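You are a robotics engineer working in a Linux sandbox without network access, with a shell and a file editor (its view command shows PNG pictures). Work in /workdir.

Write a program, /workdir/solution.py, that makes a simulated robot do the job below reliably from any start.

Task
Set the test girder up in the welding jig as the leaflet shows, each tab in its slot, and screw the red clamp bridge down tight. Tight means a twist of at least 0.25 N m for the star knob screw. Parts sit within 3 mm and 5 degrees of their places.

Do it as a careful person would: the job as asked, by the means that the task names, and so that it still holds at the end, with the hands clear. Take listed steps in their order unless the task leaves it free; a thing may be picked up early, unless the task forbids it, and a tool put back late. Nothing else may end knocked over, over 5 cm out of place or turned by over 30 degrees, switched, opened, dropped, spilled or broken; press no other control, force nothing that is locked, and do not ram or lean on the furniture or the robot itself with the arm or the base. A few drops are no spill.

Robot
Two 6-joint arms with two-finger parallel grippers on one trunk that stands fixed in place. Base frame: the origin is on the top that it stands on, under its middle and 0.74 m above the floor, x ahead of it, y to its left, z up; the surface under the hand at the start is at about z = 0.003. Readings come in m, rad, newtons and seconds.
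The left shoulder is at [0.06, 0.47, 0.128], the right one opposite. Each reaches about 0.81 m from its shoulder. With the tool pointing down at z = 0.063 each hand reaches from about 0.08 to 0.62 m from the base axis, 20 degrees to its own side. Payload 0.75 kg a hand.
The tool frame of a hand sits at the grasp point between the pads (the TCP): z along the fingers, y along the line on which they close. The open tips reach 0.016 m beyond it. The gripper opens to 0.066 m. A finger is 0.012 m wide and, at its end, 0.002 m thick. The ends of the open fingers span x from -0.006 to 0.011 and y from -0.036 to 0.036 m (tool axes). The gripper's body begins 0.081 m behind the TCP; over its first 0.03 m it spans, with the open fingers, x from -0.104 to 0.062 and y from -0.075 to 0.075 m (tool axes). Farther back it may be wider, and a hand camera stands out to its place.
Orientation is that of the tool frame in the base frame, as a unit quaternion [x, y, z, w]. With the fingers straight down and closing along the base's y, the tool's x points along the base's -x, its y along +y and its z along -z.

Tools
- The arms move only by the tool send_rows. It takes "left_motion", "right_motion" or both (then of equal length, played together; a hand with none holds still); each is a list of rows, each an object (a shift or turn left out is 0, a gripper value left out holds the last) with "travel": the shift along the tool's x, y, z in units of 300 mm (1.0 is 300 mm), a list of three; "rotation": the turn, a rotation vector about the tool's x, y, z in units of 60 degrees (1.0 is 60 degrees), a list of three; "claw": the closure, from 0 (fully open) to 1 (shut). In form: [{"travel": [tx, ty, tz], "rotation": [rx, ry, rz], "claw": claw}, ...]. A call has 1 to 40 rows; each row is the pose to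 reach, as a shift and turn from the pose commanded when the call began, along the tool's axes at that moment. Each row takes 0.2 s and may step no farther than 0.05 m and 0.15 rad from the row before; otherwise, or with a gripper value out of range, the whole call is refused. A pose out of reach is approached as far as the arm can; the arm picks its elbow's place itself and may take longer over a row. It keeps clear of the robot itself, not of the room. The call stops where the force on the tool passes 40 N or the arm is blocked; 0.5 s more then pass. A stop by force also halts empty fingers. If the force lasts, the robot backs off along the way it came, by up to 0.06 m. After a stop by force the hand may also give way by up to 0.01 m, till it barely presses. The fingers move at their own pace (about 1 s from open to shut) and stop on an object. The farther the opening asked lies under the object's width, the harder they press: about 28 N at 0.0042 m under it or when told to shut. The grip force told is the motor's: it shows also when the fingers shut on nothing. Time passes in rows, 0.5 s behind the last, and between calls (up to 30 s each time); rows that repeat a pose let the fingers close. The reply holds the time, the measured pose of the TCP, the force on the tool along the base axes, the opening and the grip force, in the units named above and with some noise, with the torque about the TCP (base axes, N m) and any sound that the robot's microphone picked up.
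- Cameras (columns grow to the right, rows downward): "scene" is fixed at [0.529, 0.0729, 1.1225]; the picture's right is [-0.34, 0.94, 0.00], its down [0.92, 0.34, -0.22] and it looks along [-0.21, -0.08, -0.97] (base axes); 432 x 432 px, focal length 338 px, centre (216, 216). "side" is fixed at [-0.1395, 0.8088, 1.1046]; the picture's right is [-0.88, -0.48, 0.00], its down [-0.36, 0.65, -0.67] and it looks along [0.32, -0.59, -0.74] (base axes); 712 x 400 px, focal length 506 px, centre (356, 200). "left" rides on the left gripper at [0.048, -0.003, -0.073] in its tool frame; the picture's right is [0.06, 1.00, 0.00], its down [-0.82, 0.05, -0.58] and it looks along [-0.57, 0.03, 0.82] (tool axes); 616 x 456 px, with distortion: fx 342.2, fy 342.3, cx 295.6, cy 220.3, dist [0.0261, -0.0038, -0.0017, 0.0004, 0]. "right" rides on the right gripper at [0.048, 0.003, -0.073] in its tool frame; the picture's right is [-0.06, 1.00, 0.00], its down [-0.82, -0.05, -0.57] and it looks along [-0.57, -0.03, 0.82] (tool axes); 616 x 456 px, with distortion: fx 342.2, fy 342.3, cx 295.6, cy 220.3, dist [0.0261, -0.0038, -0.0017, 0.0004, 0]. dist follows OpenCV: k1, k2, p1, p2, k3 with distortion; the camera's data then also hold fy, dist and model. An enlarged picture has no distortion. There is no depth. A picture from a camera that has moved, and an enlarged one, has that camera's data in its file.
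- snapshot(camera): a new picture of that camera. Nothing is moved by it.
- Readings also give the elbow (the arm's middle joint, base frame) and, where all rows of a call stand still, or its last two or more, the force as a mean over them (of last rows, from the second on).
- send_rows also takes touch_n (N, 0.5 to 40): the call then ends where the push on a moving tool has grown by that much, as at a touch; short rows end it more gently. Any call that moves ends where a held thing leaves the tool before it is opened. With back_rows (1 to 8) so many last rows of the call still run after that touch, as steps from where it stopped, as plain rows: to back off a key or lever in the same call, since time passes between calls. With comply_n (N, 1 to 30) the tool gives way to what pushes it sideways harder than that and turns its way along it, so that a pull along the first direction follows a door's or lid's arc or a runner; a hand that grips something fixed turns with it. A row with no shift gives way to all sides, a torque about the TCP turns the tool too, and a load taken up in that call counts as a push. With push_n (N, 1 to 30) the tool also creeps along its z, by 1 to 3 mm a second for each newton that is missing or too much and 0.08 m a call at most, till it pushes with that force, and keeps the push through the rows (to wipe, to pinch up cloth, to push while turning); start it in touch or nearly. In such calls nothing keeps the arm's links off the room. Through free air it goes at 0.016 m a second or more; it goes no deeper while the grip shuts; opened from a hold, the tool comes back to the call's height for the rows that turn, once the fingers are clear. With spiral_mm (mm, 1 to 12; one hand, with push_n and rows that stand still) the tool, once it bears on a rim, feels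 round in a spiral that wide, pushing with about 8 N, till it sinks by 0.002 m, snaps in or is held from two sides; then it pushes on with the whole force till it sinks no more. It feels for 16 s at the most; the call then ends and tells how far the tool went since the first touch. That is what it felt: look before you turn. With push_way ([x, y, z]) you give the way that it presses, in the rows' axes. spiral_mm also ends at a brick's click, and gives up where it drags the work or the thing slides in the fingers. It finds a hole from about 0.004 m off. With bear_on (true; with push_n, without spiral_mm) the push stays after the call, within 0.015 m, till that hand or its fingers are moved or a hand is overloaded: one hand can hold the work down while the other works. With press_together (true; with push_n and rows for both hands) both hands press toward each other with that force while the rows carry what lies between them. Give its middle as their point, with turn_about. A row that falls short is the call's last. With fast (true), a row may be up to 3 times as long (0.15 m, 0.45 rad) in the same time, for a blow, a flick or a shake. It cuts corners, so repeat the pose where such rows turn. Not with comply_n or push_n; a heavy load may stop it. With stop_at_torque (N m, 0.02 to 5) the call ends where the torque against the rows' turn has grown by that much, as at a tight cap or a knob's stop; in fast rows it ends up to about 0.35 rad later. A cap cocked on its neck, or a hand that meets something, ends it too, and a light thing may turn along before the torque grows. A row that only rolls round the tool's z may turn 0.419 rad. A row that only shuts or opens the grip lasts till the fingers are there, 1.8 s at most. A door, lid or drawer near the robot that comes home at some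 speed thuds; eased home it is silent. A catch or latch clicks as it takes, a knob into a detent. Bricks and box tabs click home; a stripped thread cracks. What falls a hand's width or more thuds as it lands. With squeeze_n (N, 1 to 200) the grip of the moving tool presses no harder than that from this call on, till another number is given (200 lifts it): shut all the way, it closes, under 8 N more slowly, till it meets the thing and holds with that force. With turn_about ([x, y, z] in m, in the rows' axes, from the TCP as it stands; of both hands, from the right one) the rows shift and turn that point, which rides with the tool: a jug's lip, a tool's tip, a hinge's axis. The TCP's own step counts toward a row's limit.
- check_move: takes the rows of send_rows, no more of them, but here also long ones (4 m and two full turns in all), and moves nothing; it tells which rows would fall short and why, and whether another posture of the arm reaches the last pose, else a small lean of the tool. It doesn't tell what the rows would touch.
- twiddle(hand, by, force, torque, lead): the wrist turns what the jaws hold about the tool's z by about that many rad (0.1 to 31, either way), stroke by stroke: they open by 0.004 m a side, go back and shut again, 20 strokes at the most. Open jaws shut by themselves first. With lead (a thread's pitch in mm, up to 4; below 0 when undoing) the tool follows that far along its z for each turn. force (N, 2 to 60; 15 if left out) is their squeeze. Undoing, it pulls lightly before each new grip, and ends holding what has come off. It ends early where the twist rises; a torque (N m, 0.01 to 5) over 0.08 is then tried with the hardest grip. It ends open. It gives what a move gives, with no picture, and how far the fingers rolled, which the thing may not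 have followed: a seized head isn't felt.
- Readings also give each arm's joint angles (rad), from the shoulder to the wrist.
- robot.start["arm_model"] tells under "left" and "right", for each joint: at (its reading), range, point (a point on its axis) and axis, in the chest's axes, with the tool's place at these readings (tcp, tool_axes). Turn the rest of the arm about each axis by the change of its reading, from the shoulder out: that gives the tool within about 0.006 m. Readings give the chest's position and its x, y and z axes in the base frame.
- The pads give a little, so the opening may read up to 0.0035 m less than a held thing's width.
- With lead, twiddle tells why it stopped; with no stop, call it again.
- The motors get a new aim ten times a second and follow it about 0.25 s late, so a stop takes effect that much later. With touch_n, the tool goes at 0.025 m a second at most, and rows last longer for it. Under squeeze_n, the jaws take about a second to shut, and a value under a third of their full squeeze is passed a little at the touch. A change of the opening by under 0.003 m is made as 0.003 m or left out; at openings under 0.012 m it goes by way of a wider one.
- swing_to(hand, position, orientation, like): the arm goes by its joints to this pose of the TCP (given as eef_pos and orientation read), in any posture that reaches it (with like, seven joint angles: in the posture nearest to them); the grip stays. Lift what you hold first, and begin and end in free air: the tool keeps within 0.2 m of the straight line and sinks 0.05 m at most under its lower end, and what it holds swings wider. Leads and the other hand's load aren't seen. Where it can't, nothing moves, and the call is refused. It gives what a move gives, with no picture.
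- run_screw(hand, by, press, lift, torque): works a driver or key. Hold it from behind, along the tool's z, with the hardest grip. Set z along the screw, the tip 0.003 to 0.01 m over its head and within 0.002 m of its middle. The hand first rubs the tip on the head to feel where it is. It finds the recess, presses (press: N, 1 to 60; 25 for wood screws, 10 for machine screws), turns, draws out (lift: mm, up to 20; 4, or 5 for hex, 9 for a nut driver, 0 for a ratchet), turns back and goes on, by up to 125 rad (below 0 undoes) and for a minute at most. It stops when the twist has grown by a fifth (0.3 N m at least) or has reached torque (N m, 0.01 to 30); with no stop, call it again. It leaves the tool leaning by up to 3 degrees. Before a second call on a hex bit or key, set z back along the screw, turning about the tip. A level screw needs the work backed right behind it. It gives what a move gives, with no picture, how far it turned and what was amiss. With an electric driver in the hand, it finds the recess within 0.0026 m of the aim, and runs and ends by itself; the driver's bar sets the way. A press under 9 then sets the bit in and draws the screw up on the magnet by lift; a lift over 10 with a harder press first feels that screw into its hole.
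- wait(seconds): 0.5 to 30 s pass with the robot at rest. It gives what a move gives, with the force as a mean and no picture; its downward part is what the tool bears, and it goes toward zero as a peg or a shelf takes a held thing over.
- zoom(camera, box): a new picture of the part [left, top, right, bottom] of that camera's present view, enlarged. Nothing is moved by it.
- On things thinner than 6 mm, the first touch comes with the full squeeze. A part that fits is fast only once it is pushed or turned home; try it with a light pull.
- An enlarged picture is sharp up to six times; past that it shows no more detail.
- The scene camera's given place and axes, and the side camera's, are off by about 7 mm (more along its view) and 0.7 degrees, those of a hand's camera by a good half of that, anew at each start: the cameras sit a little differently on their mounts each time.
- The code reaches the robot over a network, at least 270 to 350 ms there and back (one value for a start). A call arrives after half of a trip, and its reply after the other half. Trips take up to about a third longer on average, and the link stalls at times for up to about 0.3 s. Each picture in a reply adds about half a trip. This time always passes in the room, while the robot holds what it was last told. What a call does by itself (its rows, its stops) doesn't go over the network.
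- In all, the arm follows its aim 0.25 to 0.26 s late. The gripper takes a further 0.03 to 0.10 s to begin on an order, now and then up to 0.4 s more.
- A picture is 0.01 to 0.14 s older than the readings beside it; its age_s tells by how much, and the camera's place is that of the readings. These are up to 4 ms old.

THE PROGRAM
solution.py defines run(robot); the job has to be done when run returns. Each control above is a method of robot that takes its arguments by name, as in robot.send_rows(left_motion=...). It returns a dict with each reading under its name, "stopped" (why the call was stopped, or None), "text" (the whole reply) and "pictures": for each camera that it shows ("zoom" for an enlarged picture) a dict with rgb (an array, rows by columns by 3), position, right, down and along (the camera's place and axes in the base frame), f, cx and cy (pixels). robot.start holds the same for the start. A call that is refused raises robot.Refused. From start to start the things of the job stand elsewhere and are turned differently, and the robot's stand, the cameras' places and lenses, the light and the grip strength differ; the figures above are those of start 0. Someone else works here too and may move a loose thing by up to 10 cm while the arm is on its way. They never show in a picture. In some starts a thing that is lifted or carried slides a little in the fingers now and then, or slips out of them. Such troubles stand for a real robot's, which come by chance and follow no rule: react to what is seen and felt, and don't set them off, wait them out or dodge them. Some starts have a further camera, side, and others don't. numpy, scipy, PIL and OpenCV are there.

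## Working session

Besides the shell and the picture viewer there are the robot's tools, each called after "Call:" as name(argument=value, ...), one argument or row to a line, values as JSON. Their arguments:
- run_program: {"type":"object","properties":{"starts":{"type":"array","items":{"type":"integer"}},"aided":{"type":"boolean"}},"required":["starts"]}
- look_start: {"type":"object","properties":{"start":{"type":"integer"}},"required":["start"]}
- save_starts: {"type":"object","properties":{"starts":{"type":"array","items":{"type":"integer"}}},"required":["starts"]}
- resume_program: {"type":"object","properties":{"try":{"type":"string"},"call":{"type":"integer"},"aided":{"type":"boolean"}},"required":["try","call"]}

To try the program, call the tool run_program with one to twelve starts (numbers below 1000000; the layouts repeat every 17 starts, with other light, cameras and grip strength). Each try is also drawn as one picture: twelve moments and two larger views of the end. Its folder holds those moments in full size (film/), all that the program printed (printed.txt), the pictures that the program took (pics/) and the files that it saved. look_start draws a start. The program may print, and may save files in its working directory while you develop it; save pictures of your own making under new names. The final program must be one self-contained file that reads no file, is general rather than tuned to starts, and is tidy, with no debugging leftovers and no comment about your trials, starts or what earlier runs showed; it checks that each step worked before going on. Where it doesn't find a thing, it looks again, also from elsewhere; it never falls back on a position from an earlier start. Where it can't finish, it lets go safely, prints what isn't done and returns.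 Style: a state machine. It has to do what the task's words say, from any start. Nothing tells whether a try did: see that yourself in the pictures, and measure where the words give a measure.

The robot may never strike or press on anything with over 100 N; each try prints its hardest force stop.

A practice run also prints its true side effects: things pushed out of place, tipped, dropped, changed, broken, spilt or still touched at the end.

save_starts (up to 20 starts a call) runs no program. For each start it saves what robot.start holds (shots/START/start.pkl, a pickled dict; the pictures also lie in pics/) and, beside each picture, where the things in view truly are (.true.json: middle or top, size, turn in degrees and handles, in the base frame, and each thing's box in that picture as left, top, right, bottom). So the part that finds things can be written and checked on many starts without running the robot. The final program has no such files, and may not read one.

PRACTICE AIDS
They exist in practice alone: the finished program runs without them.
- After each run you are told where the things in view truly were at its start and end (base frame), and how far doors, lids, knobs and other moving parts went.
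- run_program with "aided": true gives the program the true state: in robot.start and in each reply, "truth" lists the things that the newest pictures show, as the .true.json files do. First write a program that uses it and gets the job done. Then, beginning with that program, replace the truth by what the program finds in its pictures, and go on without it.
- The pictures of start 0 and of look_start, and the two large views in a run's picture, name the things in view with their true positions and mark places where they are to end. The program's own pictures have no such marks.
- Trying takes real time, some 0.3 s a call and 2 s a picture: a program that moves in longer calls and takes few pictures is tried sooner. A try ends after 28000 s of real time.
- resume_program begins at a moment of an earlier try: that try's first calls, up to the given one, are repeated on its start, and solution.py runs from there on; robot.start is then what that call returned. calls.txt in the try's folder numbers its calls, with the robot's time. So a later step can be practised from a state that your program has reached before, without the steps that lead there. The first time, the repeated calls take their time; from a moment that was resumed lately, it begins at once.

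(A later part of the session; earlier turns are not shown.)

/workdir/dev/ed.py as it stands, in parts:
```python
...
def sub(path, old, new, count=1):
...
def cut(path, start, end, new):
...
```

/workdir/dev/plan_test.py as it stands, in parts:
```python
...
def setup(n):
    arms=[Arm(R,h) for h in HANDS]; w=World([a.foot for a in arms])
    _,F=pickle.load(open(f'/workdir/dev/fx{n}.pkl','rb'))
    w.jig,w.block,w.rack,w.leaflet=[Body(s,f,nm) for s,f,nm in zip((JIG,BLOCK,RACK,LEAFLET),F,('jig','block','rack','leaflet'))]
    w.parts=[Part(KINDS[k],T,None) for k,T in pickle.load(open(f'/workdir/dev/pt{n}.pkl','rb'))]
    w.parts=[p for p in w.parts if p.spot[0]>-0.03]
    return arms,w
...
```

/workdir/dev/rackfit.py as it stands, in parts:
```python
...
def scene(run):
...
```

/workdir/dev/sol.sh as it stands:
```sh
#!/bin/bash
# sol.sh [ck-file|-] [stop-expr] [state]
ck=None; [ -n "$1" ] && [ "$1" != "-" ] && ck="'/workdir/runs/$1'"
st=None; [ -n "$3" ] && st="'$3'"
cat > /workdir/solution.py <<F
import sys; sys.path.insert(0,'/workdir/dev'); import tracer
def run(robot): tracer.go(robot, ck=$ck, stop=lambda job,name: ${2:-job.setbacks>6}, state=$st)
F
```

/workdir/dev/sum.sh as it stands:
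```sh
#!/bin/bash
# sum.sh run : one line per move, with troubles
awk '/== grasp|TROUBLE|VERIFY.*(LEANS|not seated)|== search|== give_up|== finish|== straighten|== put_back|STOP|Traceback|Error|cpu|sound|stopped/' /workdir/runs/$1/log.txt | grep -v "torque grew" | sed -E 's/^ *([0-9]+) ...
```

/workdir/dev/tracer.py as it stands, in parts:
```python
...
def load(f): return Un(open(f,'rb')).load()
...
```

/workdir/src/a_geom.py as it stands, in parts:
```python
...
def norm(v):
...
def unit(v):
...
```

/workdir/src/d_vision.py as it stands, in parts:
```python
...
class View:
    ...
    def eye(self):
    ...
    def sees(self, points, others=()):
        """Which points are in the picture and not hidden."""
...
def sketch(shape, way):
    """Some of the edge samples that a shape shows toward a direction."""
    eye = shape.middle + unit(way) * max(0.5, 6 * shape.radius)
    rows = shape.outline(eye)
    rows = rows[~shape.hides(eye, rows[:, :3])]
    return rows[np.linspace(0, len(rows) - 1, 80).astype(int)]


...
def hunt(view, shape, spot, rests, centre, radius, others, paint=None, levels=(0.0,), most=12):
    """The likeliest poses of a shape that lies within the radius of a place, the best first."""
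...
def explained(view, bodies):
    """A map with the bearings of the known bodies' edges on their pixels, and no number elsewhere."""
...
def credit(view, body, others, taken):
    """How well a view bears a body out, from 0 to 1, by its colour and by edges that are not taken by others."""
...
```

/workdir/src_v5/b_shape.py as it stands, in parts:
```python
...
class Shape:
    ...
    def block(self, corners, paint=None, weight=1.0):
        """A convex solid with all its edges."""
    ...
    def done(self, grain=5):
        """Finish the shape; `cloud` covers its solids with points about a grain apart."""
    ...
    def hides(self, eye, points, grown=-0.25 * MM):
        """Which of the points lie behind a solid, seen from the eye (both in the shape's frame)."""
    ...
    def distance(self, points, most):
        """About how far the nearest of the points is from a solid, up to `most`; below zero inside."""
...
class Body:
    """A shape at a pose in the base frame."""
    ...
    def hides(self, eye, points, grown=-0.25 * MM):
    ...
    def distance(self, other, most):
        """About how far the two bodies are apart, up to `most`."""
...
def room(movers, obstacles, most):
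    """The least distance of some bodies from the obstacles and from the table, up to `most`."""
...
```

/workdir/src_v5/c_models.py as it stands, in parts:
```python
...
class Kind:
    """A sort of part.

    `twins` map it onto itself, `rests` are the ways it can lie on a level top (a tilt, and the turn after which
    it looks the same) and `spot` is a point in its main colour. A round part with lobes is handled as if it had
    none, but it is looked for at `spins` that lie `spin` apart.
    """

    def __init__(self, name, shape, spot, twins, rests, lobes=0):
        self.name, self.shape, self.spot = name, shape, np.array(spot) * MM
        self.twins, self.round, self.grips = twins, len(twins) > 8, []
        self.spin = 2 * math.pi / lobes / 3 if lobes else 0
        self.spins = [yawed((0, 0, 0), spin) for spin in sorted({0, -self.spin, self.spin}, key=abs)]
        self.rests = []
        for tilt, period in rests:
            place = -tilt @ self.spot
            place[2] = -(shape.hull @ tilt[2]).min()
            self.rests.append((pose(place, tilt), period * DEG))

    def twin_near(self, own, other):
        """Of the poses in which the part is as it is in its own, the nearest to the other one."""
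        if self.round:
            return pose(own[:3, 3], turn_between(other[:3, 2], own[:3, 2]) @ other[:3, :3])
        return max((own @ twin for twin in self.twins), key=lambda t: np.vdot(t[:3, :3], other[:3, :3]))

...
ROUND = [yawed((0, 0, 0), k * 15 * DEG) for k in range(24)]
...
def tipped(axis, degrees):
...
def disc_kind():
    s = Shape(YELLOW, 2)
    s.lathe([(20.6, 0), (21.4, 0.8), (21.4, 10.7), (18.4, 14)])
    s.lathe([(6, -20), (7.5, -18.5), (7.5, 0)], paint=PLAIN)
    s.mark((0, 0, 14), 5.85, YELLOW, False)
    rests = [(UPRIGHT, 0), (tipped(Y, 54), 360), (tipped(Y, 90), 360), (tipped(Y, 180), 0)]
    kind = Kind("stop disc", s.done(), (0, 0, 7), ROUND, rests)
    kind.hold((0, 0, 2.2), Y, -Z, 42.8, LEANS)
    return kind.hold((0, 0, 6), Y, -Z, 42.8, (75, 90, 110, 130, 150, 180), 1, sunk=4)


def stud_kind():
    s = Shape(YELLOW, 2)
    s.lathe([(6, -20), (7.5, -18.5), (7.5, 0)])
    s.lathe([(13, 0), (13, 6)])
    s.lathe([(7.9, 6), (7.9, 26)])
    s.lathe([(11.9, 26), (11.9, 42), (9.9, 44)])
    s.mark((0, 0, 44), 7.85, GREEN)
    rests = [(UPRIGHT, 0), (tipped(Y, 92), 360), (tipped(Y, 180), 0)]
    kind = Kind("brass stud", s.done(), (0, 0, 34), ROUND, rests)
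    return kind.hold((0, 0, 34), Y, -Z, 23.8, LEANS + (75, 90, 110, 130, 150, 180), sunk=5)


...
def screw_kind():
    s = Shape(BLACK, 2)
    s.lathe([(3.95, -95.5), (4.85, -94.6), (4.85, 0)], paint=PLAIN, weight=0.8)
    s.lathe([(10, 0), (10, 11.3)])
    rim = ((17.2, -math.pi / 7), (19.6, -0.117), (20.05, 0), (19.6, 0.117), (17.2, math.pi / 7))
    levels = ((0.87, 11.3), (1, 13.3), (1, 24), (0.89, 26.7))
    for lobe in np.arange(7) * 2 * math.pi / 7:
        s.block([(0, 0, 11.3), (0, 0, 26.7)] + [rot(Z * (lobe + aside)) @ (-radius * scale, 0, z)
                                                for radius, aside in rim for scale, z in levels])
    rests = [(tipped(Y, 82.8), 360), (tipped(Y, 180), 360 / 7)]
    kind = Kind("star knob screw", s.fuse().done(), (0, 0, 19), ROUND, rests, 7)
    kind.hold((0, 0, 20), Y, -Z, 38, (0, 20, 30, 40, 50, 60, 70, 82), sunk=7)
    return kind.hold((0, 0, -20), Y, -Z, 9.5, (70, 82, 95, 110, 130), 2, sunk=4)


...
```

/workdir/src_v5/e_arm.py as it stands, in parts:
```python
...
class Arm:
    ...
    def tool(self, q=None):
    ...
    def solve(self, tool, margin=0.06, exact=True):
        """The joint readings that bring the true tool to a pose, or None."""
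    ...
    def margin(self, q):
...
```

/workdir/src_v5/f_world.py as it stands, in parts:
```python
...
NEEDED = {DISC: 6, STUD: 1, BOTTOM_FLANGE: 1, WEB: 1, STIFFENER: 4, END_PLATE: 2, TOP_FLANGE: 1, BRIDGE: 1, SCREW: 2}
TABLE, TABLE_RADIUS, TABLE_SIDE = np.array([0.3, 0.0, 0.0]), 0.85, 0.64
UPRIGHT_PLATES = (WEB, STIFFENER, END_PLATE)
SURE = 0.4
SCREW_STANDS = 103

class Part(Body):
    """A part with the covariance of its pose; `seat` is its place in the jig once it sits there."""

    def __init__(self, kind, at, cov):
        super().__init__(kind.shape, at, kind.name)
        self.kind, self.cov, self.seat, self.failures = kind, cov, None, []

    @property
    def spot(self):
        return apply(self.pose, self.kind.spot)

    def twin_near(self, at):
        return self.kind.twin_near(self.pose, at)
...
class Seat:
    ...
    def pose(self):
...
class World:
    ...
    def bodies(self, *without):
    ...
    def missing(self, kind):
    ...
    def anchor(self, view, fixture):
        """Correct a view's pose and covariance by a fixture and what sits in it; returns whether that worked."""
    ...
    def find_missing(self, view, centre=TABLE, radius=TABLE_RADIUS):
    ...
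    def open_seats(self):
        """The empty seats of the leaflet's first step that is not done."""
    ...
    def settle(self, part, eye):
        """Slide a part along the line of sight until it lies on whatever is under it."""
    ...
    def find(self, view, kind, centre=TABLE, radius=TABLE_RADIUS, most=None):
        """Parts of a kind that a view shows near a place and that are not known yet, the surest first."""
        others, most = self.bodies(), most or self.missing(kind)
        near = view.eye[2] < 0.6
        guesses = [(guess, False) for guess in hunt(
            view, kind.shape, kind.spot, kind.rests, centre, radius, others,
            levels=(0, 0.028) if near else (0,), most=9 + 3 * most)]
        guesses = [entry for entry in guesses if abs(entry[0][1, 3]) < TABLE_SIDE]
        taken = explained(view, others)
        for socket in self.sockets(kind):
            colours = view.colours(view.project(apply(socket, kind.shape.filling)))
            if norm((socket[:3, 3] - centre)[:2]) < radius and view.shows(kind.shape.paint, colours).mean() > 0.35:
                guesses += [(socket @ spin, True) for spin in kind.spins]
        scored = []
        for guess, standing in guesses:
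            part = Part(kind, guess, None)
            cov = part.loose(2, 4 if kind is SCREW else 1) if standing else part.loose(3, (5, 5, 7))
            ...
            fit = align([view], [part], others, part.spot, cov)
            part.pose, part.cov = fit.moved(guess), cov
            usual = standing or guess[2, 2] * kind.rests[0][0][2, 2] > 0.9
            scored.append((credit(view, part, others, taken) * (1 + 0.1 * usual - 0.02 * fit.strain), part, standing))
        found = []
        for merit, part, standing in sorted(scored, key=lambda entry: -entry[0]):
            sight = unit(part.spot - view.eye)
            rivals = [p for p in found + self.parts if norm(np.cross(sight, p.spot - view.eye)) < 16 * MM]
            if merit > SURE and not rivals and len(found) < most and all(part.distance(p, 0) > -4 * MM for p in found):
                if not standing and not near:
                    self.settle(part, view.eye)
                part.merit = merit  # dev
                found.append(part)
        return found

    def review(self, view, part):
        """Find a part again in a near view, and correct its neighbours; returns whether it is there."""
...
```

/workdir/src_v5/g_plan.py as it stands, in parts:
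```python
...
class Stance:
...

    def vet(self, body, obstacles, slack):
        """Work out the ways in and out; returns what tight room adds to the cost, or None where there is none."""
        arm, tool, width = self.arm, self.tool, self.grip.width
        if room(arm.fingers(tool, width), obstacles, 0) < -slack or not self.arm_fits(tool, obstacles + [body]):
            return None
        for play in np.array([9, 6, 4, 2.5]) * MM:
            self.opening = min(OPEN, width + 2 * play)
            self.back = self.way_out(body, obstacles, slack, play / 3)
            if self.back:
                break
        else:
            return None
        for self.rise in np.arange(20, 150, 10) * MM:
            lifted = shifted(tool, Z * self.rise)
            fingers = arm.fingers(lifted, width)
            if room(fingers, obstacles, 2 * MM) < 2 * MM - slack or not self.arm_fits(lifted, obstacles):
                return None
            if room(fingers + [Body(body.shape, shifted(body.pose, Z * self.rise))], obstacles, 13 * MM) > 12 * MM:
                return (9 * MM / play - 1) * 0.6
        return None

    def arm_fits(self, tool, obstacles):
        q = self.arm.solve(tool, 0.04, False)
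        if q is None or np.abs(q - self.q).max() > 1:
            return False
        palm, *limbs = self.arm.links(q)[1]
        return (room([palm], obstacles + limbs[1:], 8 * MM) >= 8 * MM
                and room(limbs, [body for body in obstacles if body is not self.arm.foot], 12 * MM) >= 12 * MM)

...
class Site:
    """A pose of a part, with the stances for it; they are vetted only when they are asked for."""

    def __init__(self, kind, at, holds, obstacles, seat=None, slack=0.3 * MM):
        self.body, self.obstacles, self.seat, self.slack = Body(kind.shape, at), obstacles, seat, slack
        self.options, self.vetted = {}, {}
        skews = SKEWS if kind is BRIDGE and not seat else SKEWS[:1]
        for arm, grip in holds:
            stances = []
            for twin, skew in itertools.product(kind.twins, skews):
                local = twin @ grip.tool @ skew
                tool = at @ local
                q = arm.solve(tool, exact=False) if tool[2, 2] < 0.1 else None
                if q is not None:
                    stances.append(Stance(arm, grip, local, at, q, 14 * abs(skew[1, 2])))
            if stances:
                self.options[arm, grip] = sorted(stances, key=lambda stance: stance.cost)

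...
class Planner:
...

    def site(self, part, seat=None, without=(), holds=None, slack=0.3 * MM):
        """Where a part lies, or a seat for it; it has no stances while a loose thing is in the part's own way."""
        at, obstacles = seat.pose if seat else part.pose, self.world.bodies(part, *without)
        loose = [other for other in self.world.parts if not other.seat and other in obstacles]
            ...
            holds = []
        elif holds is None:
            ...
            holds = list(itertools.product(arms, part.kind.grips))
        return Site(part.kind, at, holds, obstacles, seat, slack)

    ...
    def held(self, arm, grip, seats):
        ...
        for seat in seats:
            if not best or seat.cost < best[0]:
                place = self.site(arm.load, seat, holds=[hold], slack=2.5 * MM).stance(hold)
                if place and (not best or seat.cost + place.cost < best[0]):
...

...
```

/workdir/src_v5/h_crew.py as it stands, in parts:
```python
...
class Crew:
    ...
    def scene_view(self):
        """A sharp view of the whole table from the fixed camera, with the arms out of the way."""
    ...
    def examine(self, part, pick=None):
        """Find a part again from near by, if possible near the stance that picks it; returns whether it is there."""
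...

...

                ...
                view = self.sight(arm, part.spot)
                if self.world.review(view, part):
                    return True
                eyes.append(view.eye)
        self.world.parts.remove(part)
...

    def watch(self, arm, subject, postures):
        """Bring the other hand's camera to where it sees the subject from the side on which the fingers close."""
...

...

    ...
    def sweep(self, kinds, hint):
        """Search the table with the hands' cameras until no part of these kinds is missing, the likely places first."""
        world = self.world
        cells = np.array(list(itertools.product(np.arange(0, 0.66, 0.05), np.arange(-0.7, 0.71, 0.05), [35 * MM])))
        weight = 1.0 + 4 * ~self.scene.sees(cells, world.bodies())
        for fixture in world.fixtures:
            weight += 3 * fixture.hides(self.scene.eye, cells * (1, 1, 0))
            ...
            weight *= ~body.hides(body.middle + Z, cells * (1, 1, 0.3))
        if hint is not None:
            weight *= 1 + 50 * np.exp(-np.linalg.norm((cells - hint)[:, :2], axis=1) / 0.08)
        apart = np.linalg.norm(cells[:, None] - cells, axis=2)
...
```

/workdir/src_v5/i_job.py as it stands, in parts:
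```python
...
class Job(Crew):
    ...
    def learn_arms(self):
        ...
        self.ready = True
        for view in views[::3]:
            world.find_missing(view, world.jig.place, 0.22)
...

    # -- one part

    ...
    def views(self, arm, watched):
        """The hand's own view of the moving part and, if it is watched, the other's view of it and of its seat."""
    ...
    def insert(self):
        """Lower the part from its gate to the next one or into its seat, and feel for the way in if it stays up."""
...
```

```bash
cd /workdir; python - <<'E'
import sys; sys.path.insert(0,'dev')
from ed import *
sub('src/d_vision.py','    rows = rows[~shape.hides(eye, rows[:, :3])]\n    return rows[np','    rows = np.vstack([rows[~shape.hides(eye, rows[:, :3])], np.zeros(12)])\n    return rows[np')
sub('src/c_models.py','''    `twins` map it onto itself, `rests` are the ways it can lie on a level top (a tilt, and the turn after which
    it looks the same) and `spot` is a point in its main colour. A round part with lobes is handled as if it had
    none, but it is looked for at `spins` that lie `spin` apart.
    """

    def __init__(self, name, shape, spot, twins, rests, lobes=0):''','''    `twins` map it onto itself, `rests` are the ways it can lie on a level top (a tilt, and the turn after which
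    it looks the same), `propped` are ways to lean on something and `spot` is a point in its main colour. A round
    part with lobes is handled as if it had none, but it is looked for at `spins` that lie `spin` apart.
    """

    def __init__(self, name, shape, spot, twins, rests, propped=(), lobes=0):''')
cut('src/c_models.py','        self.rests = []\n','    def twin_near','''        self.rests = [self.resting(tilt, period) for tilt, period in rests]
        self.propped = [self.resting(tipped(Y, lean), 360) for lean in propped]

    def resting(self, tilt, period):
        place = -tilt @ self.spot
        place[2] = -(self.shape.hull @ tilt[2]).min()
        return pose(place, tilt), period * DEG

''')
sub('src/c_models.py','kind = Kind("stop disc", s.done(), (0, 0, 7), ROUND, rests)','kind = Kind("stop disc", s.done(), (0, 0, 7), ROUND, rests, (27, 135))')
sub('src/c_models.py','kind = Kind("brass stud", s.done(), (0, 0, 34), ROUND, rests)','kind = Kind("brass stud", s.done(), (0, 0, 34), ROUND, rests, (30, 60, 125))')
sub('src/c_models.py','(0, 0, 19), ROUND, rests, 7)','(0, 0, 19), ROUND, rests, (15, 45, 66, 105), 7)')
cut('src/f_world.py','        others, most = self.bodies(), most or','        guesses = [entry','''        others, most = self.bodies(), most or self.missing(kind)
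        near = view.eye[2] < 0.6
        lying = hunt(view, kind.shape, kind.spot, kind.rests, centre, radius, others,
                     levels=(0, 0.028) if near else (0,), most=9 + 3 * most)
        leaning = hunt(view, kind.shape, kind.spot, kind.propped, centre, radius, others, most=6)
        guesses = [(guess, False) for guess in lying + leaning]
''')
sub('src/f_world.py','all(part.distance(p, 0) > -4 * MM for p in found):','all(part.distance(p, 0) > -4 * MM for p in found + self.parts):')
E
sed -n '/def find(self/,/def review/p' src/f_world.py
(python dev/far.py 17 18 19 20 21 22 23 24 > /tmp/f1.txt 2>&1 &  python dev/far.py 25 26 27 28 29 30 31 32 > /tmp/f2.txt 2>&1; wait); cat /tmp/f1.txt /tmp/f2.txt | sed -E 's/![0-9]+mm//g'; python dev/ft.py SCREW 022_start68:21,40,46,53,246,248 022_start69:21,27,40,47,58,168
```

```text
    def find(self, view, kind, centre=TABLE, radius=TABLE_RADIUS, most=None):
        """Parts of a kind that a view shows near a place and that are not known yet, the surest first."""
        others, most = self.bodies(), most or self.missing(kind)
        near = view.eye[2] < 0.6
        lying = hunt(view, kind.shape, kind.spot, kind.rests, centre, radius, others,
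                     levels=(0, 0.028) if near else (0,), most=9 + 3 * most)
        leaning = hunt(view, kind.shape, kind.spot, kind.propped, centre, radius, others, most=6)
        guesses = [(guess, False) for guess in lying + leaning]
        guesses = [entry for entry in guesses if abs(entry[0][1, 3]) < TABLE_SIDE]
        taken = explained(view, others)
        for socket in self.sockets(kind):
            colours = view.colours(view.project(apply(socket, kind.shape.filling)))
            if norm((socket[:3, 3] - centre)[:2]) < radius and view.shows(kind.shape.paint, colours).mean() > 0.35:
                guesses += [(socket @ spin, True) for spin in kind.spins]
        scored = []
        for guess, standing in guesses:
            part = Part(kind, guess, None)
            cov = part.loose(2, 4 if kind is SCREW else 1) if standing else part.loose(3, (5, 5, 7))
            cov += along_ray(view.eye, part.spot, 0 if standing else 10)
            fit = align([view], [part], others, part.spot, cov)
            part.pose, part.cov = fit.moved(guess), cov
            usual = standing or guess[2, 2] * kind.rests[0][0][2, 2] > 0.9
            scored.append((credit(view, part, others, taken) * (1 + 0.1 * usual - 0.02 * fit.strain), part, standing))
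        found = []
        for merit, part, standing in sorted(scored, key=lambda entry: -entry[0]):
            sight = unit(part.spot - view.eye)
            rivals = [p for p in found + self.parts if norm(np.cross(sight, p.spot - view.eye)) < 16 * MM]
            if merit > SURE and not rivals and len(found) < most and all(part.distance(p, 0) > -4 * MM for p in found + self.parts):
                if not standing and not near:
                    self.settle(part, view.eye)
                part.merit = merit  # dev
                found.append(part)
        return found

    def review(self, view, part):
L0 BRL 2+18s 93 | 72 | 94 92 90 90 89 85 | 70(336,-240,45 t68) 63(344,-486,19 t82)
L1 BRL 2+18s 82 | 70 | 92 91 87 84 84 81 | 64(257,10,138 t16) 63(545,-182,24 t80)
L2 BRL 2+16s 89 | 68 | 80 79 79 79 77 76 | 61(477,-481,19 t82) 55(537,-352,19 t82)
L3 BRL 2+16s 82!t89/0 | 70 | 89 89 88 86 86 85 | 66(382,-481,19 t83) 61(186,-325,23 t80)
L4 BRL 2+16s 86 | 67 | 84 83 76 69 55 - | 58(376,-264,23 t80) 53(435,-649,30 t76)
L5 BRL 2+12s 89 | 72 | 85 83 83 81 76 74 | 71(432,-99,20 t82) 67(415,-421,19 t82)
L6 BRL 2+13s 98 | 50 | 97 93 84 81 81 78 | 89(442,-346,121 t1) 64(505,-268,19 t82)
L7 BRL 2+14s 91 | 71 | 88 87 84 84 81 78 | 68(235,-322,20 t82) 67(180,-230,20 t82)
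L8 BRL 2+12s 97 | 74 | 95 91 89 87 86 74 | 75(359,-354,24 t79) 69(522,-208,20 t82)
L9 BRL 2+13s 90 | 72 | 89 85 84 84 84 78 | 75(378,-179,23 t80) 69(523,-361,19 t82)
L10 BRL 2+16s 95 | 69 | 89 87 85 85 72 - | 74(439,-321,20 t82) 73(488,-137,19 t84)
L11 BRL 2+15s 83 | 72 | 92 92 91 88 88 71 | 65(395,-447,20 t82) 62(428,70,22 t81)
L12 BRL 2+12s 91 | 75 | 91 91 90 89 89 89 | 72(407,-394,19 t83) 58(333,-109,22 t81)
L13 BRL 2+15s 90 | 68 | 87 86 84 80 79 78 | 66(188,-303,19 t83) 58(222,-159,19 t83)
L14 BRL 2+16s 81 | 69 | 89 88 87 82 82 77 | 75(130,-251,19 t82) 66(359,-450,20 t81)
L15 BRL 2+15s 87 | 71 | 90 85 82 79 75 - | 74(311,-29,19 t83) 66(488,-239,21 t81)
start68 21 7.3s 0.62[ 328. -233.   48.] t66
start68 40 4.7s
start68 46 5.9s 0.51[ 330. -235.   45.] t68
start68 53 3.6s
start68 246 3.2s
start68 248 4.3s
start69 21 6.5s
start69 27 4.9s
start69 40 5.7s 0.78[246.  -6. 105.] t21
start69 47 3.7s 0.72[246.  -6. 104.] t18
start69 58 6.4s 0.66[245. -11. 104.] t22
start69 168 3.7s 0.48[230. -10.  99.] t33
```

View /workdir/dev/im21.png

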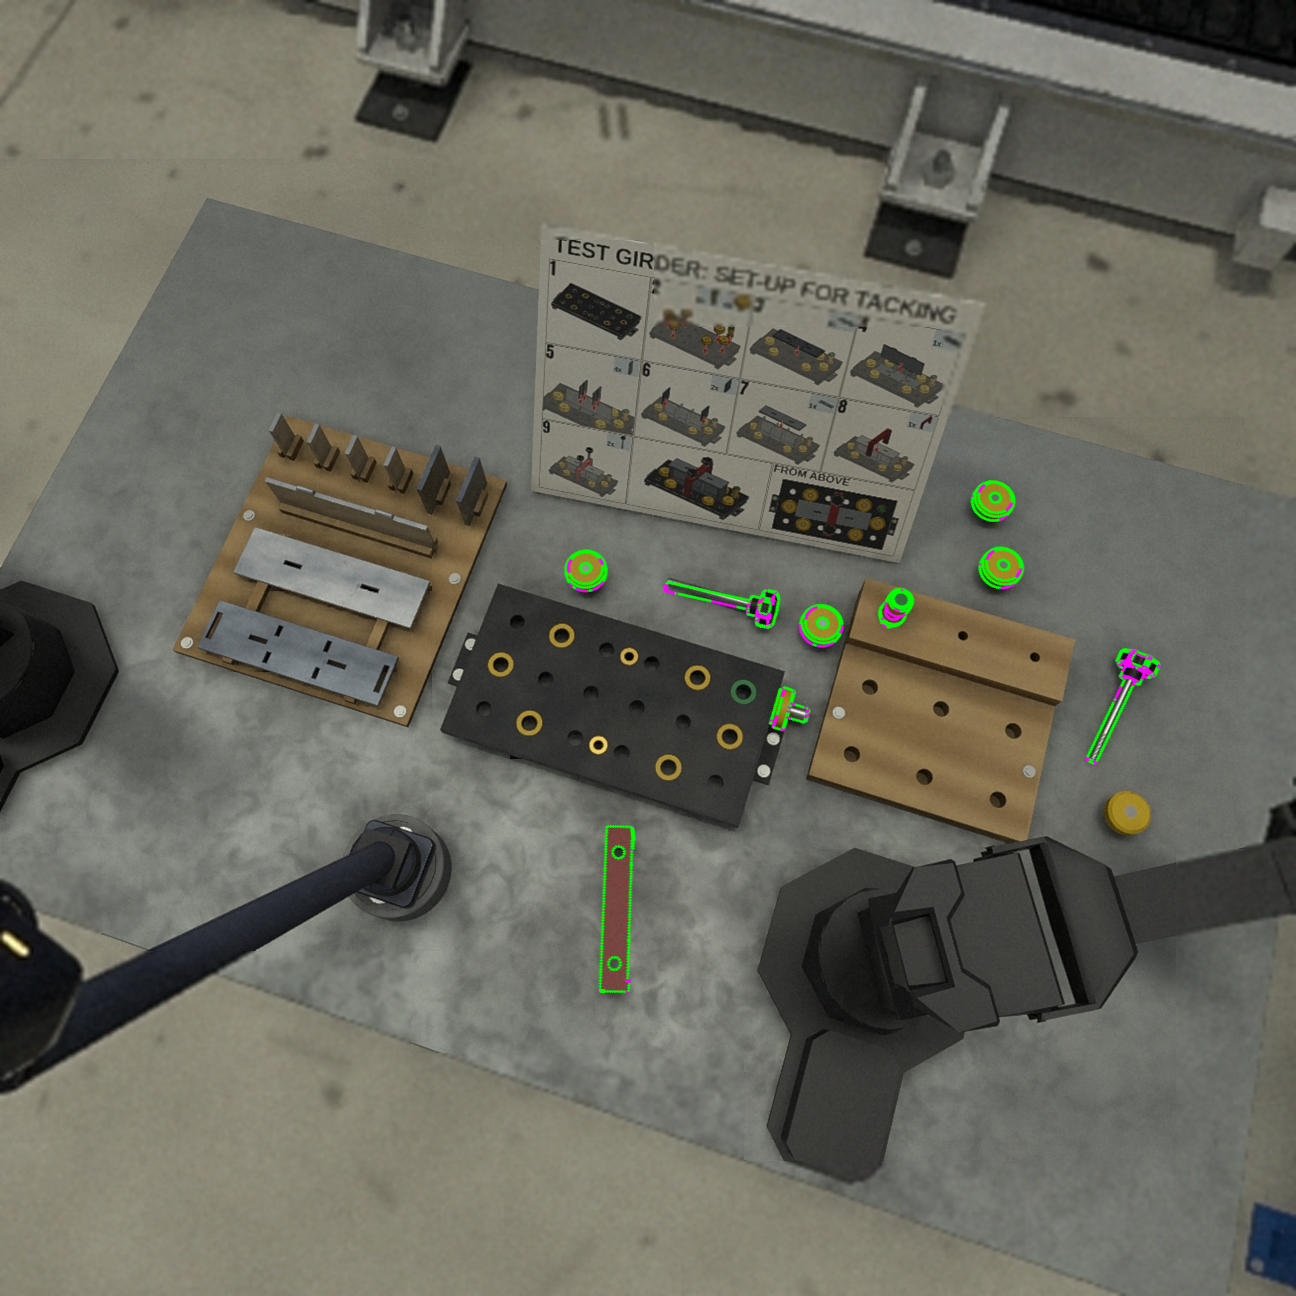

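```bash
cd /workdir; python - <<'E'
import json,glob,collections
for n in range(17):
    d={}
    for f in glob.glob(f'/workdir/shots/{n}/pics/*.true.json'):
        for t in json.load(open(f))['things']: d[(t['name'],tuple(t['centre']))]=t
    print(n,[ (t['centre'][:2],t['tilt']) for t in d.values() if t['name'][:3] in('yel','bra','red') and (abs(t['centre'][1])>0.5 or t['centre'][0]>0.55 or t['centre'][0]<0.12 or t['tilt']>5)])
E
grep -n "TABLE" src/*.py | cut -c1-170
```

```text
0 [([0.084, -0.136], 0), ([0.586, -0.384], 0), ([0.58, -0.317], 0)]
1 [([0.102, -0.268], 0), ([0.113, -0.178], 0)]
2 [([0.057, -0.154], 0), ([0.095, -0.043], 0)]
3 [([0.035, -0.136], 0)]
4 [([0.5, -0.501], 0), ([0.276, -0.328], 90), ([0.576, -0.476], 0), ([0.277, -0.678], 0)]
5 [([0.641, -0.192], 0), ([0.113, -0.267], 0)]
6 [([0.083, -0.088], 0), ([0.555, -0.218], 0)]
7 [([0.092, -0.21], 0), ([0.628, -0.272], 0), ([0.558, -0.293], 0)]
8 [([0.086, -0.047], 0), ([0.231, -0.03], 53)]
9 [([0.033, -0.181], 0)]
10 [([0.249, -0.182], 53), ([0.669, -0.154], 0)]
11 [([0.369, -0.127], 90)]
12 [([0.635, -0.358], 0)]
13 [([0.589, -0.281], 0)]
14 [([0.643, -0.239], 0)]
15 [([0.089, 0.04], 0), ([0.115, -0.079], 0), ([0.591, -0.156], 0)]
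16 [([0.1, -0.241], 0)]
src/f_world.py:6:TABLE, TABLE_RADIUS, TABLE_SIDE = np.array([0.3, 0.0, 0.0]), 0.85, 0.64
src/f_world.py:181:    def find_missing(self, view, centre=TABLE, radius=TABLE_RADIUS):
src/f_world.py:189:        for guess in hunt(view, shape, spot, rests, TABLE, TABLE_RADIUS, others, paint, most=6):
src/f_world.py:275:    def find(self, view, kind, centre=TABLE, radius=TABLE_RADIUS, most=None):
src/f_world.py:283:        guesses = [entry for entry in guesses if abs(entry[0][1, 3]) < TABLE_SIDE]
```

```bash
cd /workdir; for r in 022_start70 022_start71; do echo == $r; W=110 dev/sum.sh $r; grep -c "== insert" runs/$r/log.txt; grep "advance" runs/$r/log.txt | awk '{ if ($7+0>2.5) print $1,$4,$5,$6,$7,$8,$9,$10,$11,$12,$13,$14,$15,$16,$17,$18,$19,$20,$21,$22}' | cut -c1-120; done
```

```text
== 022_start70
13 cpu 18 s
53 R disc [315 -432 27] -> jig [50 -75 0] lean 0/0 c0.2
101 L disc [436 60 27] -> jig [50 75 0] lean 10/10 c0.2
135 R disc [452 -32 27] -> jig [0 -125 0] lean 9/10 c0.3
172 R disc [538 -234 27] -> jig [-50 -75 0] lean 9/10 c0.5
206 L disc [96 -35 27] -> jig [-50 75 0] lean 30/29 c1.4
239 cpu 71 s
239 == search 
243 R disc [58 -147 27] -> jig [0 125 0] lean 39/40 c3.5
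285 R brass stud [453 -193 80] -> jig [50 -125 0] lean 0/0 c0.2
322 L bottom flange [230 392 22] -> jig [0 0 0] lean 0/0 c0.3
360 L web [389 391 40] -> jig [0 0 6] lean 0/0 c0.3
413 L stiffener [456 458 39] -> jig [16 28 6] lean 0/0 c0.2
450 L stiffener [457 503 39] -> jig [16 -28 6] lean 0/0 c0.3
487 L stiffener [456 368 40] -> jig [-16 28 6] lean 0/0 c0.4
523 L stiffener [456 413 39] -> jig [-16 -28 6] lean 0/0 c0.4
560 L end plate [455 278 40] -> jig [0 96 6] lean 0/0 c0.2
594 L end plate [456 323 40] -> jig [0 -96 6] lean 10/10 c0.4
632 L top flange [322 390 22] -> jig [0 0 66] lean 0/0 c0.3
674 R clamp bridge [141 -288 79] -> jig [0 0 0] lean 10/10 c2.0
713 R screw [464 -464 22] -> jig [50 0 94] lean 42/40 c1.8
795 R screw [524 -335 22] -> jig [-50 0 94] lean 24/59 c2.4
1036 == finish 
25
77 right 2 short 17.9 miss [ 0.2 0.4 17.9] [ 0.2 -0.1 0.1]° w41.5 F [ 5. 9. 15.]
393 left 2 short 3.2 miss [0.2 0. 3.2] [-0.2 -0.1 -0. ]° w4.8 F [ 2. -3. 16.] 
736 right 1 short 73.3 miss [ 0.2 -1. 73.3] [ 0.7 -0.3 -0.3]° w38.9 F [ 7. 12. 5.]
755 right 2 short 69.1 miss [ 1.4 -1.6 69.1] [ 0.6 -0.6 -0.2]° w38.9 F [ 8. 14. 6.]
== 022_start71
13 cpu 19 s
55 L disc [405 127 27] -> jig [50 75 0] lean 1/0 c0.2
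86 R disc [467 -443 27] -> jig [50 -75 0] lean 0/0 c0.2
95 call send_rows {} stopped in row 5 (R hand): the held thing left the tool; the commanded pose is now the me
96 !! TROUBLE the R arm stopped: stopped in row 5 (right hand): the held thing left the tool; the commanded po
97 == search 
109 R disc [469 -444 27] -> jig [50 -75 0] lean 0/0 c0.2
146 R disc [344 -147 27] -> jig [0 -125 0] lean 0/0 c0.3
178 R disc [430 -63 27] -> jig [-50 -75 0] lean 9/10 c0.4
209 L disc [160 -87 25] -> jig [0 125 0] lean 21/20 c0.8
247 R disc [27 -149 27] -> jig [-50 75 0] lean 40/40 c1.6
277 !! TROUBLE the disc does not go into its seat
278 == put_back 
301 VERIFY disc not seated [0.2 1.1 0.2] [0.4 0.1 -0 ]°
304 R disc [293 -208 33] -> jig [-50 75 0] lean 19/20 c0.8
339 R brass stud [445 -206 80] -> jig [50 -125 0] lean 0/0 c0.2
374 L bottom flange [210 374 22] -> jig [0 0 0] lean 0/0 c0.3
411 L web [370 377 40] -> jig [0 0 6] lean 0/0 c0.3
451 L stiffener [434 490 39] -> jig [16 28 6] lean 0/0 c0.2
488 L stiffener [435 445 39] -> jig [16 -28 6] lean 1/0 c0.3
523 L stiffener [437 355 40] -> jig [-16 28 6] lean 0/0 c0.4
559 L stiffener [436 400 39] -> jig [-16 -28 6] lean 1/0 c0.4
595 L end plate [438 264 39] -> jig [0 96 6] lean 1/0 c0.2
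636 L end plate [437 309 39] -> jig [0 -96 6] lean 10/10 c0.4
677 L top flange [300 376 23] -> jig [0 0 66] lean 0/0 c0.3
713 R clamp bridge [119 -334 12] -> block [-5 -60 46] lean 6/89 c6.8
732 VERIFY clamp bridge not seated [3.6 -5.1 0.1] [-0 -0.3 -2 ]°
735 R clamp bridge [442 -270 124] -> jig [0 0 0] lean 10/10 c1.3
775 R screw [383 -464 24] -> jig [50 0 94] lean 40/40 c1.8
821 R screw [185 -314 20] -> jig [-50 0 94] lean 22/59 c2.2
1066 == finish 
23
272 right 2 short 17.1 miss [-0.7 0.3 17.1] [0.4 0.5 0.1]° w41.4 F [5. 1. 9.]   
743 right 4 short 2.7 miss [-0.2 -0.2 2.8] [ 0.4 -0.2 0.1]° w41.7 F [11. 6. 2.]  
804 right 7 short 45.6 miss [-1.1 -0.6 45.6] [ 0.3 -0.2 0.3]° w38.6 F [ 6. 10. 3.] 
```

```bash
cd /workdir; python - <<'E'
import sys; sys.path.insert(0,'dev')
from ed import *
F='src/f_world.py'
sub(F,'TABLE, TABLE_RADIUS, TABLE_SIDE = np.array([0.3, 0.0, 0.0]), 0.85, 0.64','TABLE, TABLE_RADIUS, TABLE_SIDE = np.array([0.3, 0.0, 0.0]), 0.85, 0.62')
sub(F,'SURE = 0.4\n','LIKELY, SURE = 0.4, 0.56\n')
sub(F,'''    """A part with the covariance of its pose; `seat` is its place in the jig once it sits there."""''','''    """A part with the covariance of its pose; `seat` is its place in the jig once it sits there.

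    It is `doubtful` as long as it has only been made out poorly, or in an odd pose.
    """''')
sub(F,'self.kind, self.cov, self.seat, self.failures = kind, cov, None, []','self.kind, self.cov, self.seat, self.failures, self.doubtful = kind, cov, None, [], False')
cut(F,'        guesses = [(guess, False) for guess in lying + leaning]','        taken = explained(view, others)\n        for socket','''        guesses = [(guess, False) for guess in lying + leaning if abs(guess[1, 3] - self.jig.place[1]) < TABLE_SIDE]
''')
cut(F,'            usual = standing or','    def review(','''            usual = standing or np.allclose(guess[2, :3], kind.rests[0][0][2, :3])
            merit = credit(view, part, others, taken) * (1 + 0.1 * usual - 0.02 * fit.strain)
            part.doubtful = merit < SURE or not usual
            scored.append((merit, part, standing))
        found = []
        for merit, part, standing in sorted(scored, key=lambda entry: -entry[0]):
            if merit < LIKELY or len(found) == most:
                break
            if not standing and not near:
                self.settle(part, view.eye)
            sight = unit(part.spot - view.eye)
            if all(norm(np.cross(sight, other.spot - view.eye)) > 16 * MM and part.distance(other, 0) > -5 * MM
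                   for other in found + self.parts):
                part.merit = merit  # dev
                found.append(part)
        return found

''')
G='src/g_plan.py'
sub(G,'''    def vet(self, body, obstacles, slack):''','''    def vet(self, body, obstacles, slack):''')
sub(G,'q = self.arm.solve(tool, 0.04, False)\n        if q is None or','q = self.arm.solve(tool, min(0.04, self.arm.margin(self.q) / 2), False)\n        if q is None or')
sub(G,'''    """A pose of a part, with the stances for it; they are vetted only when they are asked for."""

    def __init__(self, kind, at, holds, obstacles, seat=None, slack=0.3 * MM):
        self.body, self.obstacles, self.seat, self.slack = Body(kind.shape, at), obstacles, seat, slack
        self.options, self.vetted = {}, {}''','''    """A pose of a part, with the stances for it; they are vetted only when they are asked for.

    Stances are chosen with room to spare, which a `lenient` site does not ask for.
    """

    def __init__(self, kind, at, holds, obstacles, seat, lenient):
        self.body, self.obstacles, self.seat = Body(kind.shape, at), obstacles, seat
        self.slack, margin = (2.5 * MM, 0.025) if lenient else (0.3 * MM, 0.06)
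        self.options, self.vetted = {}, {}''')
sub(G,'q = arm.solve(tool, exact=False) if tool[2, 2] < 0.1 else None','q = arm.solve(tool, margin, False) if tool[2, 2] < 0.1 + 0.1 * lenient else None')
sub(G,'holds=None, slack=0.3 * MM):','holds=None, lenient=False):')
sub(G,'return Site(part.kind, at, holds, obstacles, seat, slack)','return Site(part.kind, at, holds, obstacles, seat, lenient)')
sub(G,'holds=[hold], slack=2.5 * MM)','holds=[hold], lenient=True)')
H='src/h_crew.py'
sub(H,'''        cells = np.array(list(itertools.product(np.arange(0, 0.66, 0.05), np.arange(-0.7, 0.71, 0.05), [35 * MM])))
        weight = 1.0 + 4 * ~self.scene.sees(cells, world.bodies())
''','''        across = world.jig.place[1] + np.arange(-0.55, 0.56, 0.05)
        cells = np.array(list(itertools.product(np.arange(0, 0.71, 0.05), across, [35 * MM])))
        weight = 1.0 + 4 * ~self.scene.sees(cells, world.bodies())
''')
sub(H,'''        if hint is not None:
            weight *= 1 + 50''','''        if world.block:
            weight *= 1 + 4 * (np.linalg.norm(cells - world.block.middle, axis=1) < 0.4)
        if hint is not None:
            weight *= 1 + 50''')
J='src/i_job.py'
cut(J,'        for view in views[::3]:','    # -- one part','''        return self.take_stock(views)

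    def take_stock(self, views):
        """Make sure of every part, so that none stands unseen in the arms' way."""
        world = self.world
        self.settle_doubts()
        for view in views:
            world.find_missing(view, world.jig.place, 0.3)
        for _ in range(2):
            self.sweep(NEEDED, None)
            if self.settle_doubts():
                break
        return self.choose

    def search(self):
        """Look again for the parts that the next step needs, and at what seems to be in their way."""
        world, seats = self.world, self.world.open_seats()
        kind, loose = seats[0].kind, [part for part in world.parts if not part.seat]
        wanted = [part for part in loose if part.kind is kind] + [Body(kind.shape, seat.pose) for seat in seats]
        for part in loose if self.lost_at is None else ():
            if part in wanted or (part.shape.paint != PLAIN and room([part], wanted, 0.03, 0.03) < 0.03):
                self.examine(part)
        if world.missing(kind) and self.lost_at is None:
            view = self.scene_view()
            world.anchor(view, world.jig)
            world.find_missing(view)
        self.sweep([kind], self.lost_at)
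        self.lost_at = None
        return self.choose

''')
sub(J,'room([part], wanted, 0.03, 0.03) < 0.03','min(part.distance(b, 0.03) for b in wanted) < 0.03')
sub(H,'''    def watch(self''','''    def settle_doubts(self):
        """Examine the doubtful parts; returns whether all of them were there."""
        return all([self.examine(part) for part in self.world.parts[:] if part.doubtful])

    def watch(self''')
sub(H,'''                if self.world.review(view, part):
                    return True''','''                if self.world.review(view, part):
                    part.doubtful = False
                    return True''')
E
sed -n '/def learn_arms/,/def search/p' src/i_job.py; (python dev/far.py 17 18 21 27 > /tmp/f1.txt 2>&1 &  python dev/far.py 32 23 25 28 > /tmp/f2.txt 2>&1; wait); cat /tmp/f1.txt /tmp/f2.txt | sed -E 's/![0-9]+mm//g'
```

```text
    def learn_arms(self):
        world, views = self.world, []
        for arm in self.arms:
            views += self.calibrate(arm)
            self.travel(arm, arm.rest)
        for fixture in world.fixtures[1:]:
            fit = align(views, [fixture], world.bodies(fixture), fixture.middle, spread((2, 2, 0.05), (0, 0, 0.5)))
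            if fit.support > 0.2:
                for body in [fixture] + [p for p in world.parts if p.distance(fixture, 3 * MM) < 3 * MM]:
                    body.pose = fit.moved(body.pose)
        self.ready = True
        return self.take_stock(views)

    def take_stock(self, views):
        """Make sure of every part, so that none stands unseen in the arms' way."""
        world = self.world
        self.settle_doubts()
        for view in views:
            world.find_missing(view, world.jig.place, 0.3)
        for _ in range(2):
            self.sweep(NEEDED, None)
            if self.settle_doubts():
                break
        return self.choose

    def search(self):
L0 BRL 3+19s 93 | 72 | 94 92 90 90 89 85 | 70(336,-240,45 t68) 70(344,-486,19 t82)
L1 BRL 2+18s 82 | 70 | 92 91 87 84 84 81 | 69(545,-182,24 t80) 64(257,10,138 t16)
L4 BRL 2+17s 86 | 67 | 84 84 83 76 69 55 | 66(439,-652,21 t81) 64(376,-264,23 t80)
L10 BRL 3+16s 95 | 69 | 89 87 85 85 72 - | 81(439,-321,20 t82) 81(488,-137,19 t84)
L15 BRL 2+16s 87 | 71 | 90 85 82 79 75 - | 82(311,-29,19 t83) 72(488,-239,21 t81)
L6 BRL 2+13s 98 | 50 | 97 93 84 81 81 78 | 89(442,-346,121 t1) 71(505,-268,19 t82)
L8 BRL 2+12s 97 | 74 | 95 91 89 87 86 74 | 82(359,-354,24 t79) 76(522,-208,20 t82)
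L11 BRL 3+17s 83 | 72 | 92 92 91 88 88 71 | 72(395,-447,20 t82) 69(428,70,22 t81)
```

```bash
cd /workdir; dev/sol.sh - "job.setbacks>8"; cat solution.py; python dev/plan_test.py 17 18 2>&1 | tail -3 | cut -c1-900
```

```text
import sys; sys.path.insert(0,'/workdir/dev'); import tracer
def run(robot): tracer.go(robot, ck=None, stop=lambda job,name: job.setbacks>8, state=None)
17 L0 0 
18 L1 0 
```

```bash
cd /workdir; sed -i "s/    w.parts=\[p for p in w.parts if p.spot\[0\]>-0.03\]/    w.steps=leaflet_steps(w.jig)/" dev/plan_test.py; (python dev/plan_test.py 17 21 > /tmp/p1.txt 2>&1 & python dev/plan_test.py 18 25 > /tmp/p2.txt 2>&1; wait); cat /tmp/p1.txt /tmp/p2.txt | cut -c1-1000
```

```text
17 L0 4 disc:R0.2[0,0|9,9] disc:R0.3[0,0|9,9] disc:R0.3[9,10|9,9] disc:R0.4[20,20|9,9] disc:R0.6[9,10|9,9] disc:R1.2[23,29|9,9] stud:R0.2[0,0|9,9] flan:L0.4[0,0|5,5] web:L0.3[0,0|9,9] stif:L0.3[0,0|9,9] stif:L0.4[0,0|9,9] stif:L0.5[0,0|9,9] stif:L0.6[10,10|9,9] plat:L0.3[0,0|5,5] plat:L0.6[20,20|5,5] flan:L0.3[0,0|5,5] brid:R0.4[0,0|9,9] scre:R1.4[40,29|9,9] scre:R2.2[37,50|9,9]
21 L4 93 disc:R0.2[0,0|9,9] disc:R0.2[1,0|9,9] disc:R0.3[0,0|9,9] disc:R0.3[11,10|9,9] disc:R0.4[9,10|9,9] disc>table:R12.6[0,36|4,9](19s) disc:L1.0[24,29|9,9] stud:R0.1[0,0|9,9] flan:L1.5[20,20|5,5] web:L1.3[29,29|9,9] stif>rack:L5.8[0,0|9,9] stif:R1.2[40,40|9,9] stif>rack:L5.8[0,0|9,9] stif:R1.2[40,40|9,9] stif:R0.5[0,0|9,9](45s) stif>rack:L5.8[0,0|9,9] stif:R1.2[40,40|9,9] stif:R0.6[0,0|9,9](19s) stif>rack:L5.9[0,0|9,9] stif:R1.2[40,40|9,9] plat:L0.6[10,10|5,5] plat:R1.0[29,29|5,5] flan:L1.3[29,29|5,5] brid:R3.1[30,29|9,9] scre:R1.9[31,50|9,9] scre:R2.1[33,49|9,9]
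18 L1 11 disc:L0.1[0,0|9,9] disc:L0.7[16,20|9,9] disc:R1.1[34,40|9,9] disc:L2.2[38,40|9,9] disc>block:R5.6[7,10|9,9] disc:L0.8[20,20|9,9] scre>block:R1.0[16,0|9,9] disc:R0.7[16,20|9,9] stud:R0.4[20,20|9,9] flan:L0.3[0,0|5,5] web:L0.3[0,0|9,9] stif:L0.2[0,0|9,9] stif:L0.2[0,0|9,9] stif:L0.3[10,10|9,9] stif:L0.3[0,0|9,9] plat:L0.2[0,0|5,5] plat:L0.3[0,0|5,5] flan:L0.3[0,0|5,5] brid>block:R7.2[0,0|9,9] brid:L1.0[29,29|9,9] scre:R1.6[40,40|9,9] scre:R2.0[20,59|9,9]
25 L8 17 disc:L0.2[6,0|9,9] disc:R0.3[0,0|9,9] disc:R0.5[19,20|9,9] disc:R0.7[20,20|9,9] disc:R2.8[23,40|9,9] disc:L3.6[40,40|9,9] stud:R0.3[0,0|9,9] flan:L0.3[0,0|5,5] web:L0.3[0,0|9,9] stif:L0.2[0,0|9,9] stif:L0.2[0,0|9,9] stif:L0.3[0,0|9,9] stif:L0.4[0,0|9,9] plat:L0.2[0,0|5,5] plat:L0.3[0,0|5,5] flan:L0.3[0,0|5,5] brid>table:R7.1[20,20|9,9] brid:L0.5[10,9|9,9] scre:R2.0[20,59|9,9] scre>block:R9.0[12,70|6,9](9s) scre:R1.3[40,40|9,9]
```

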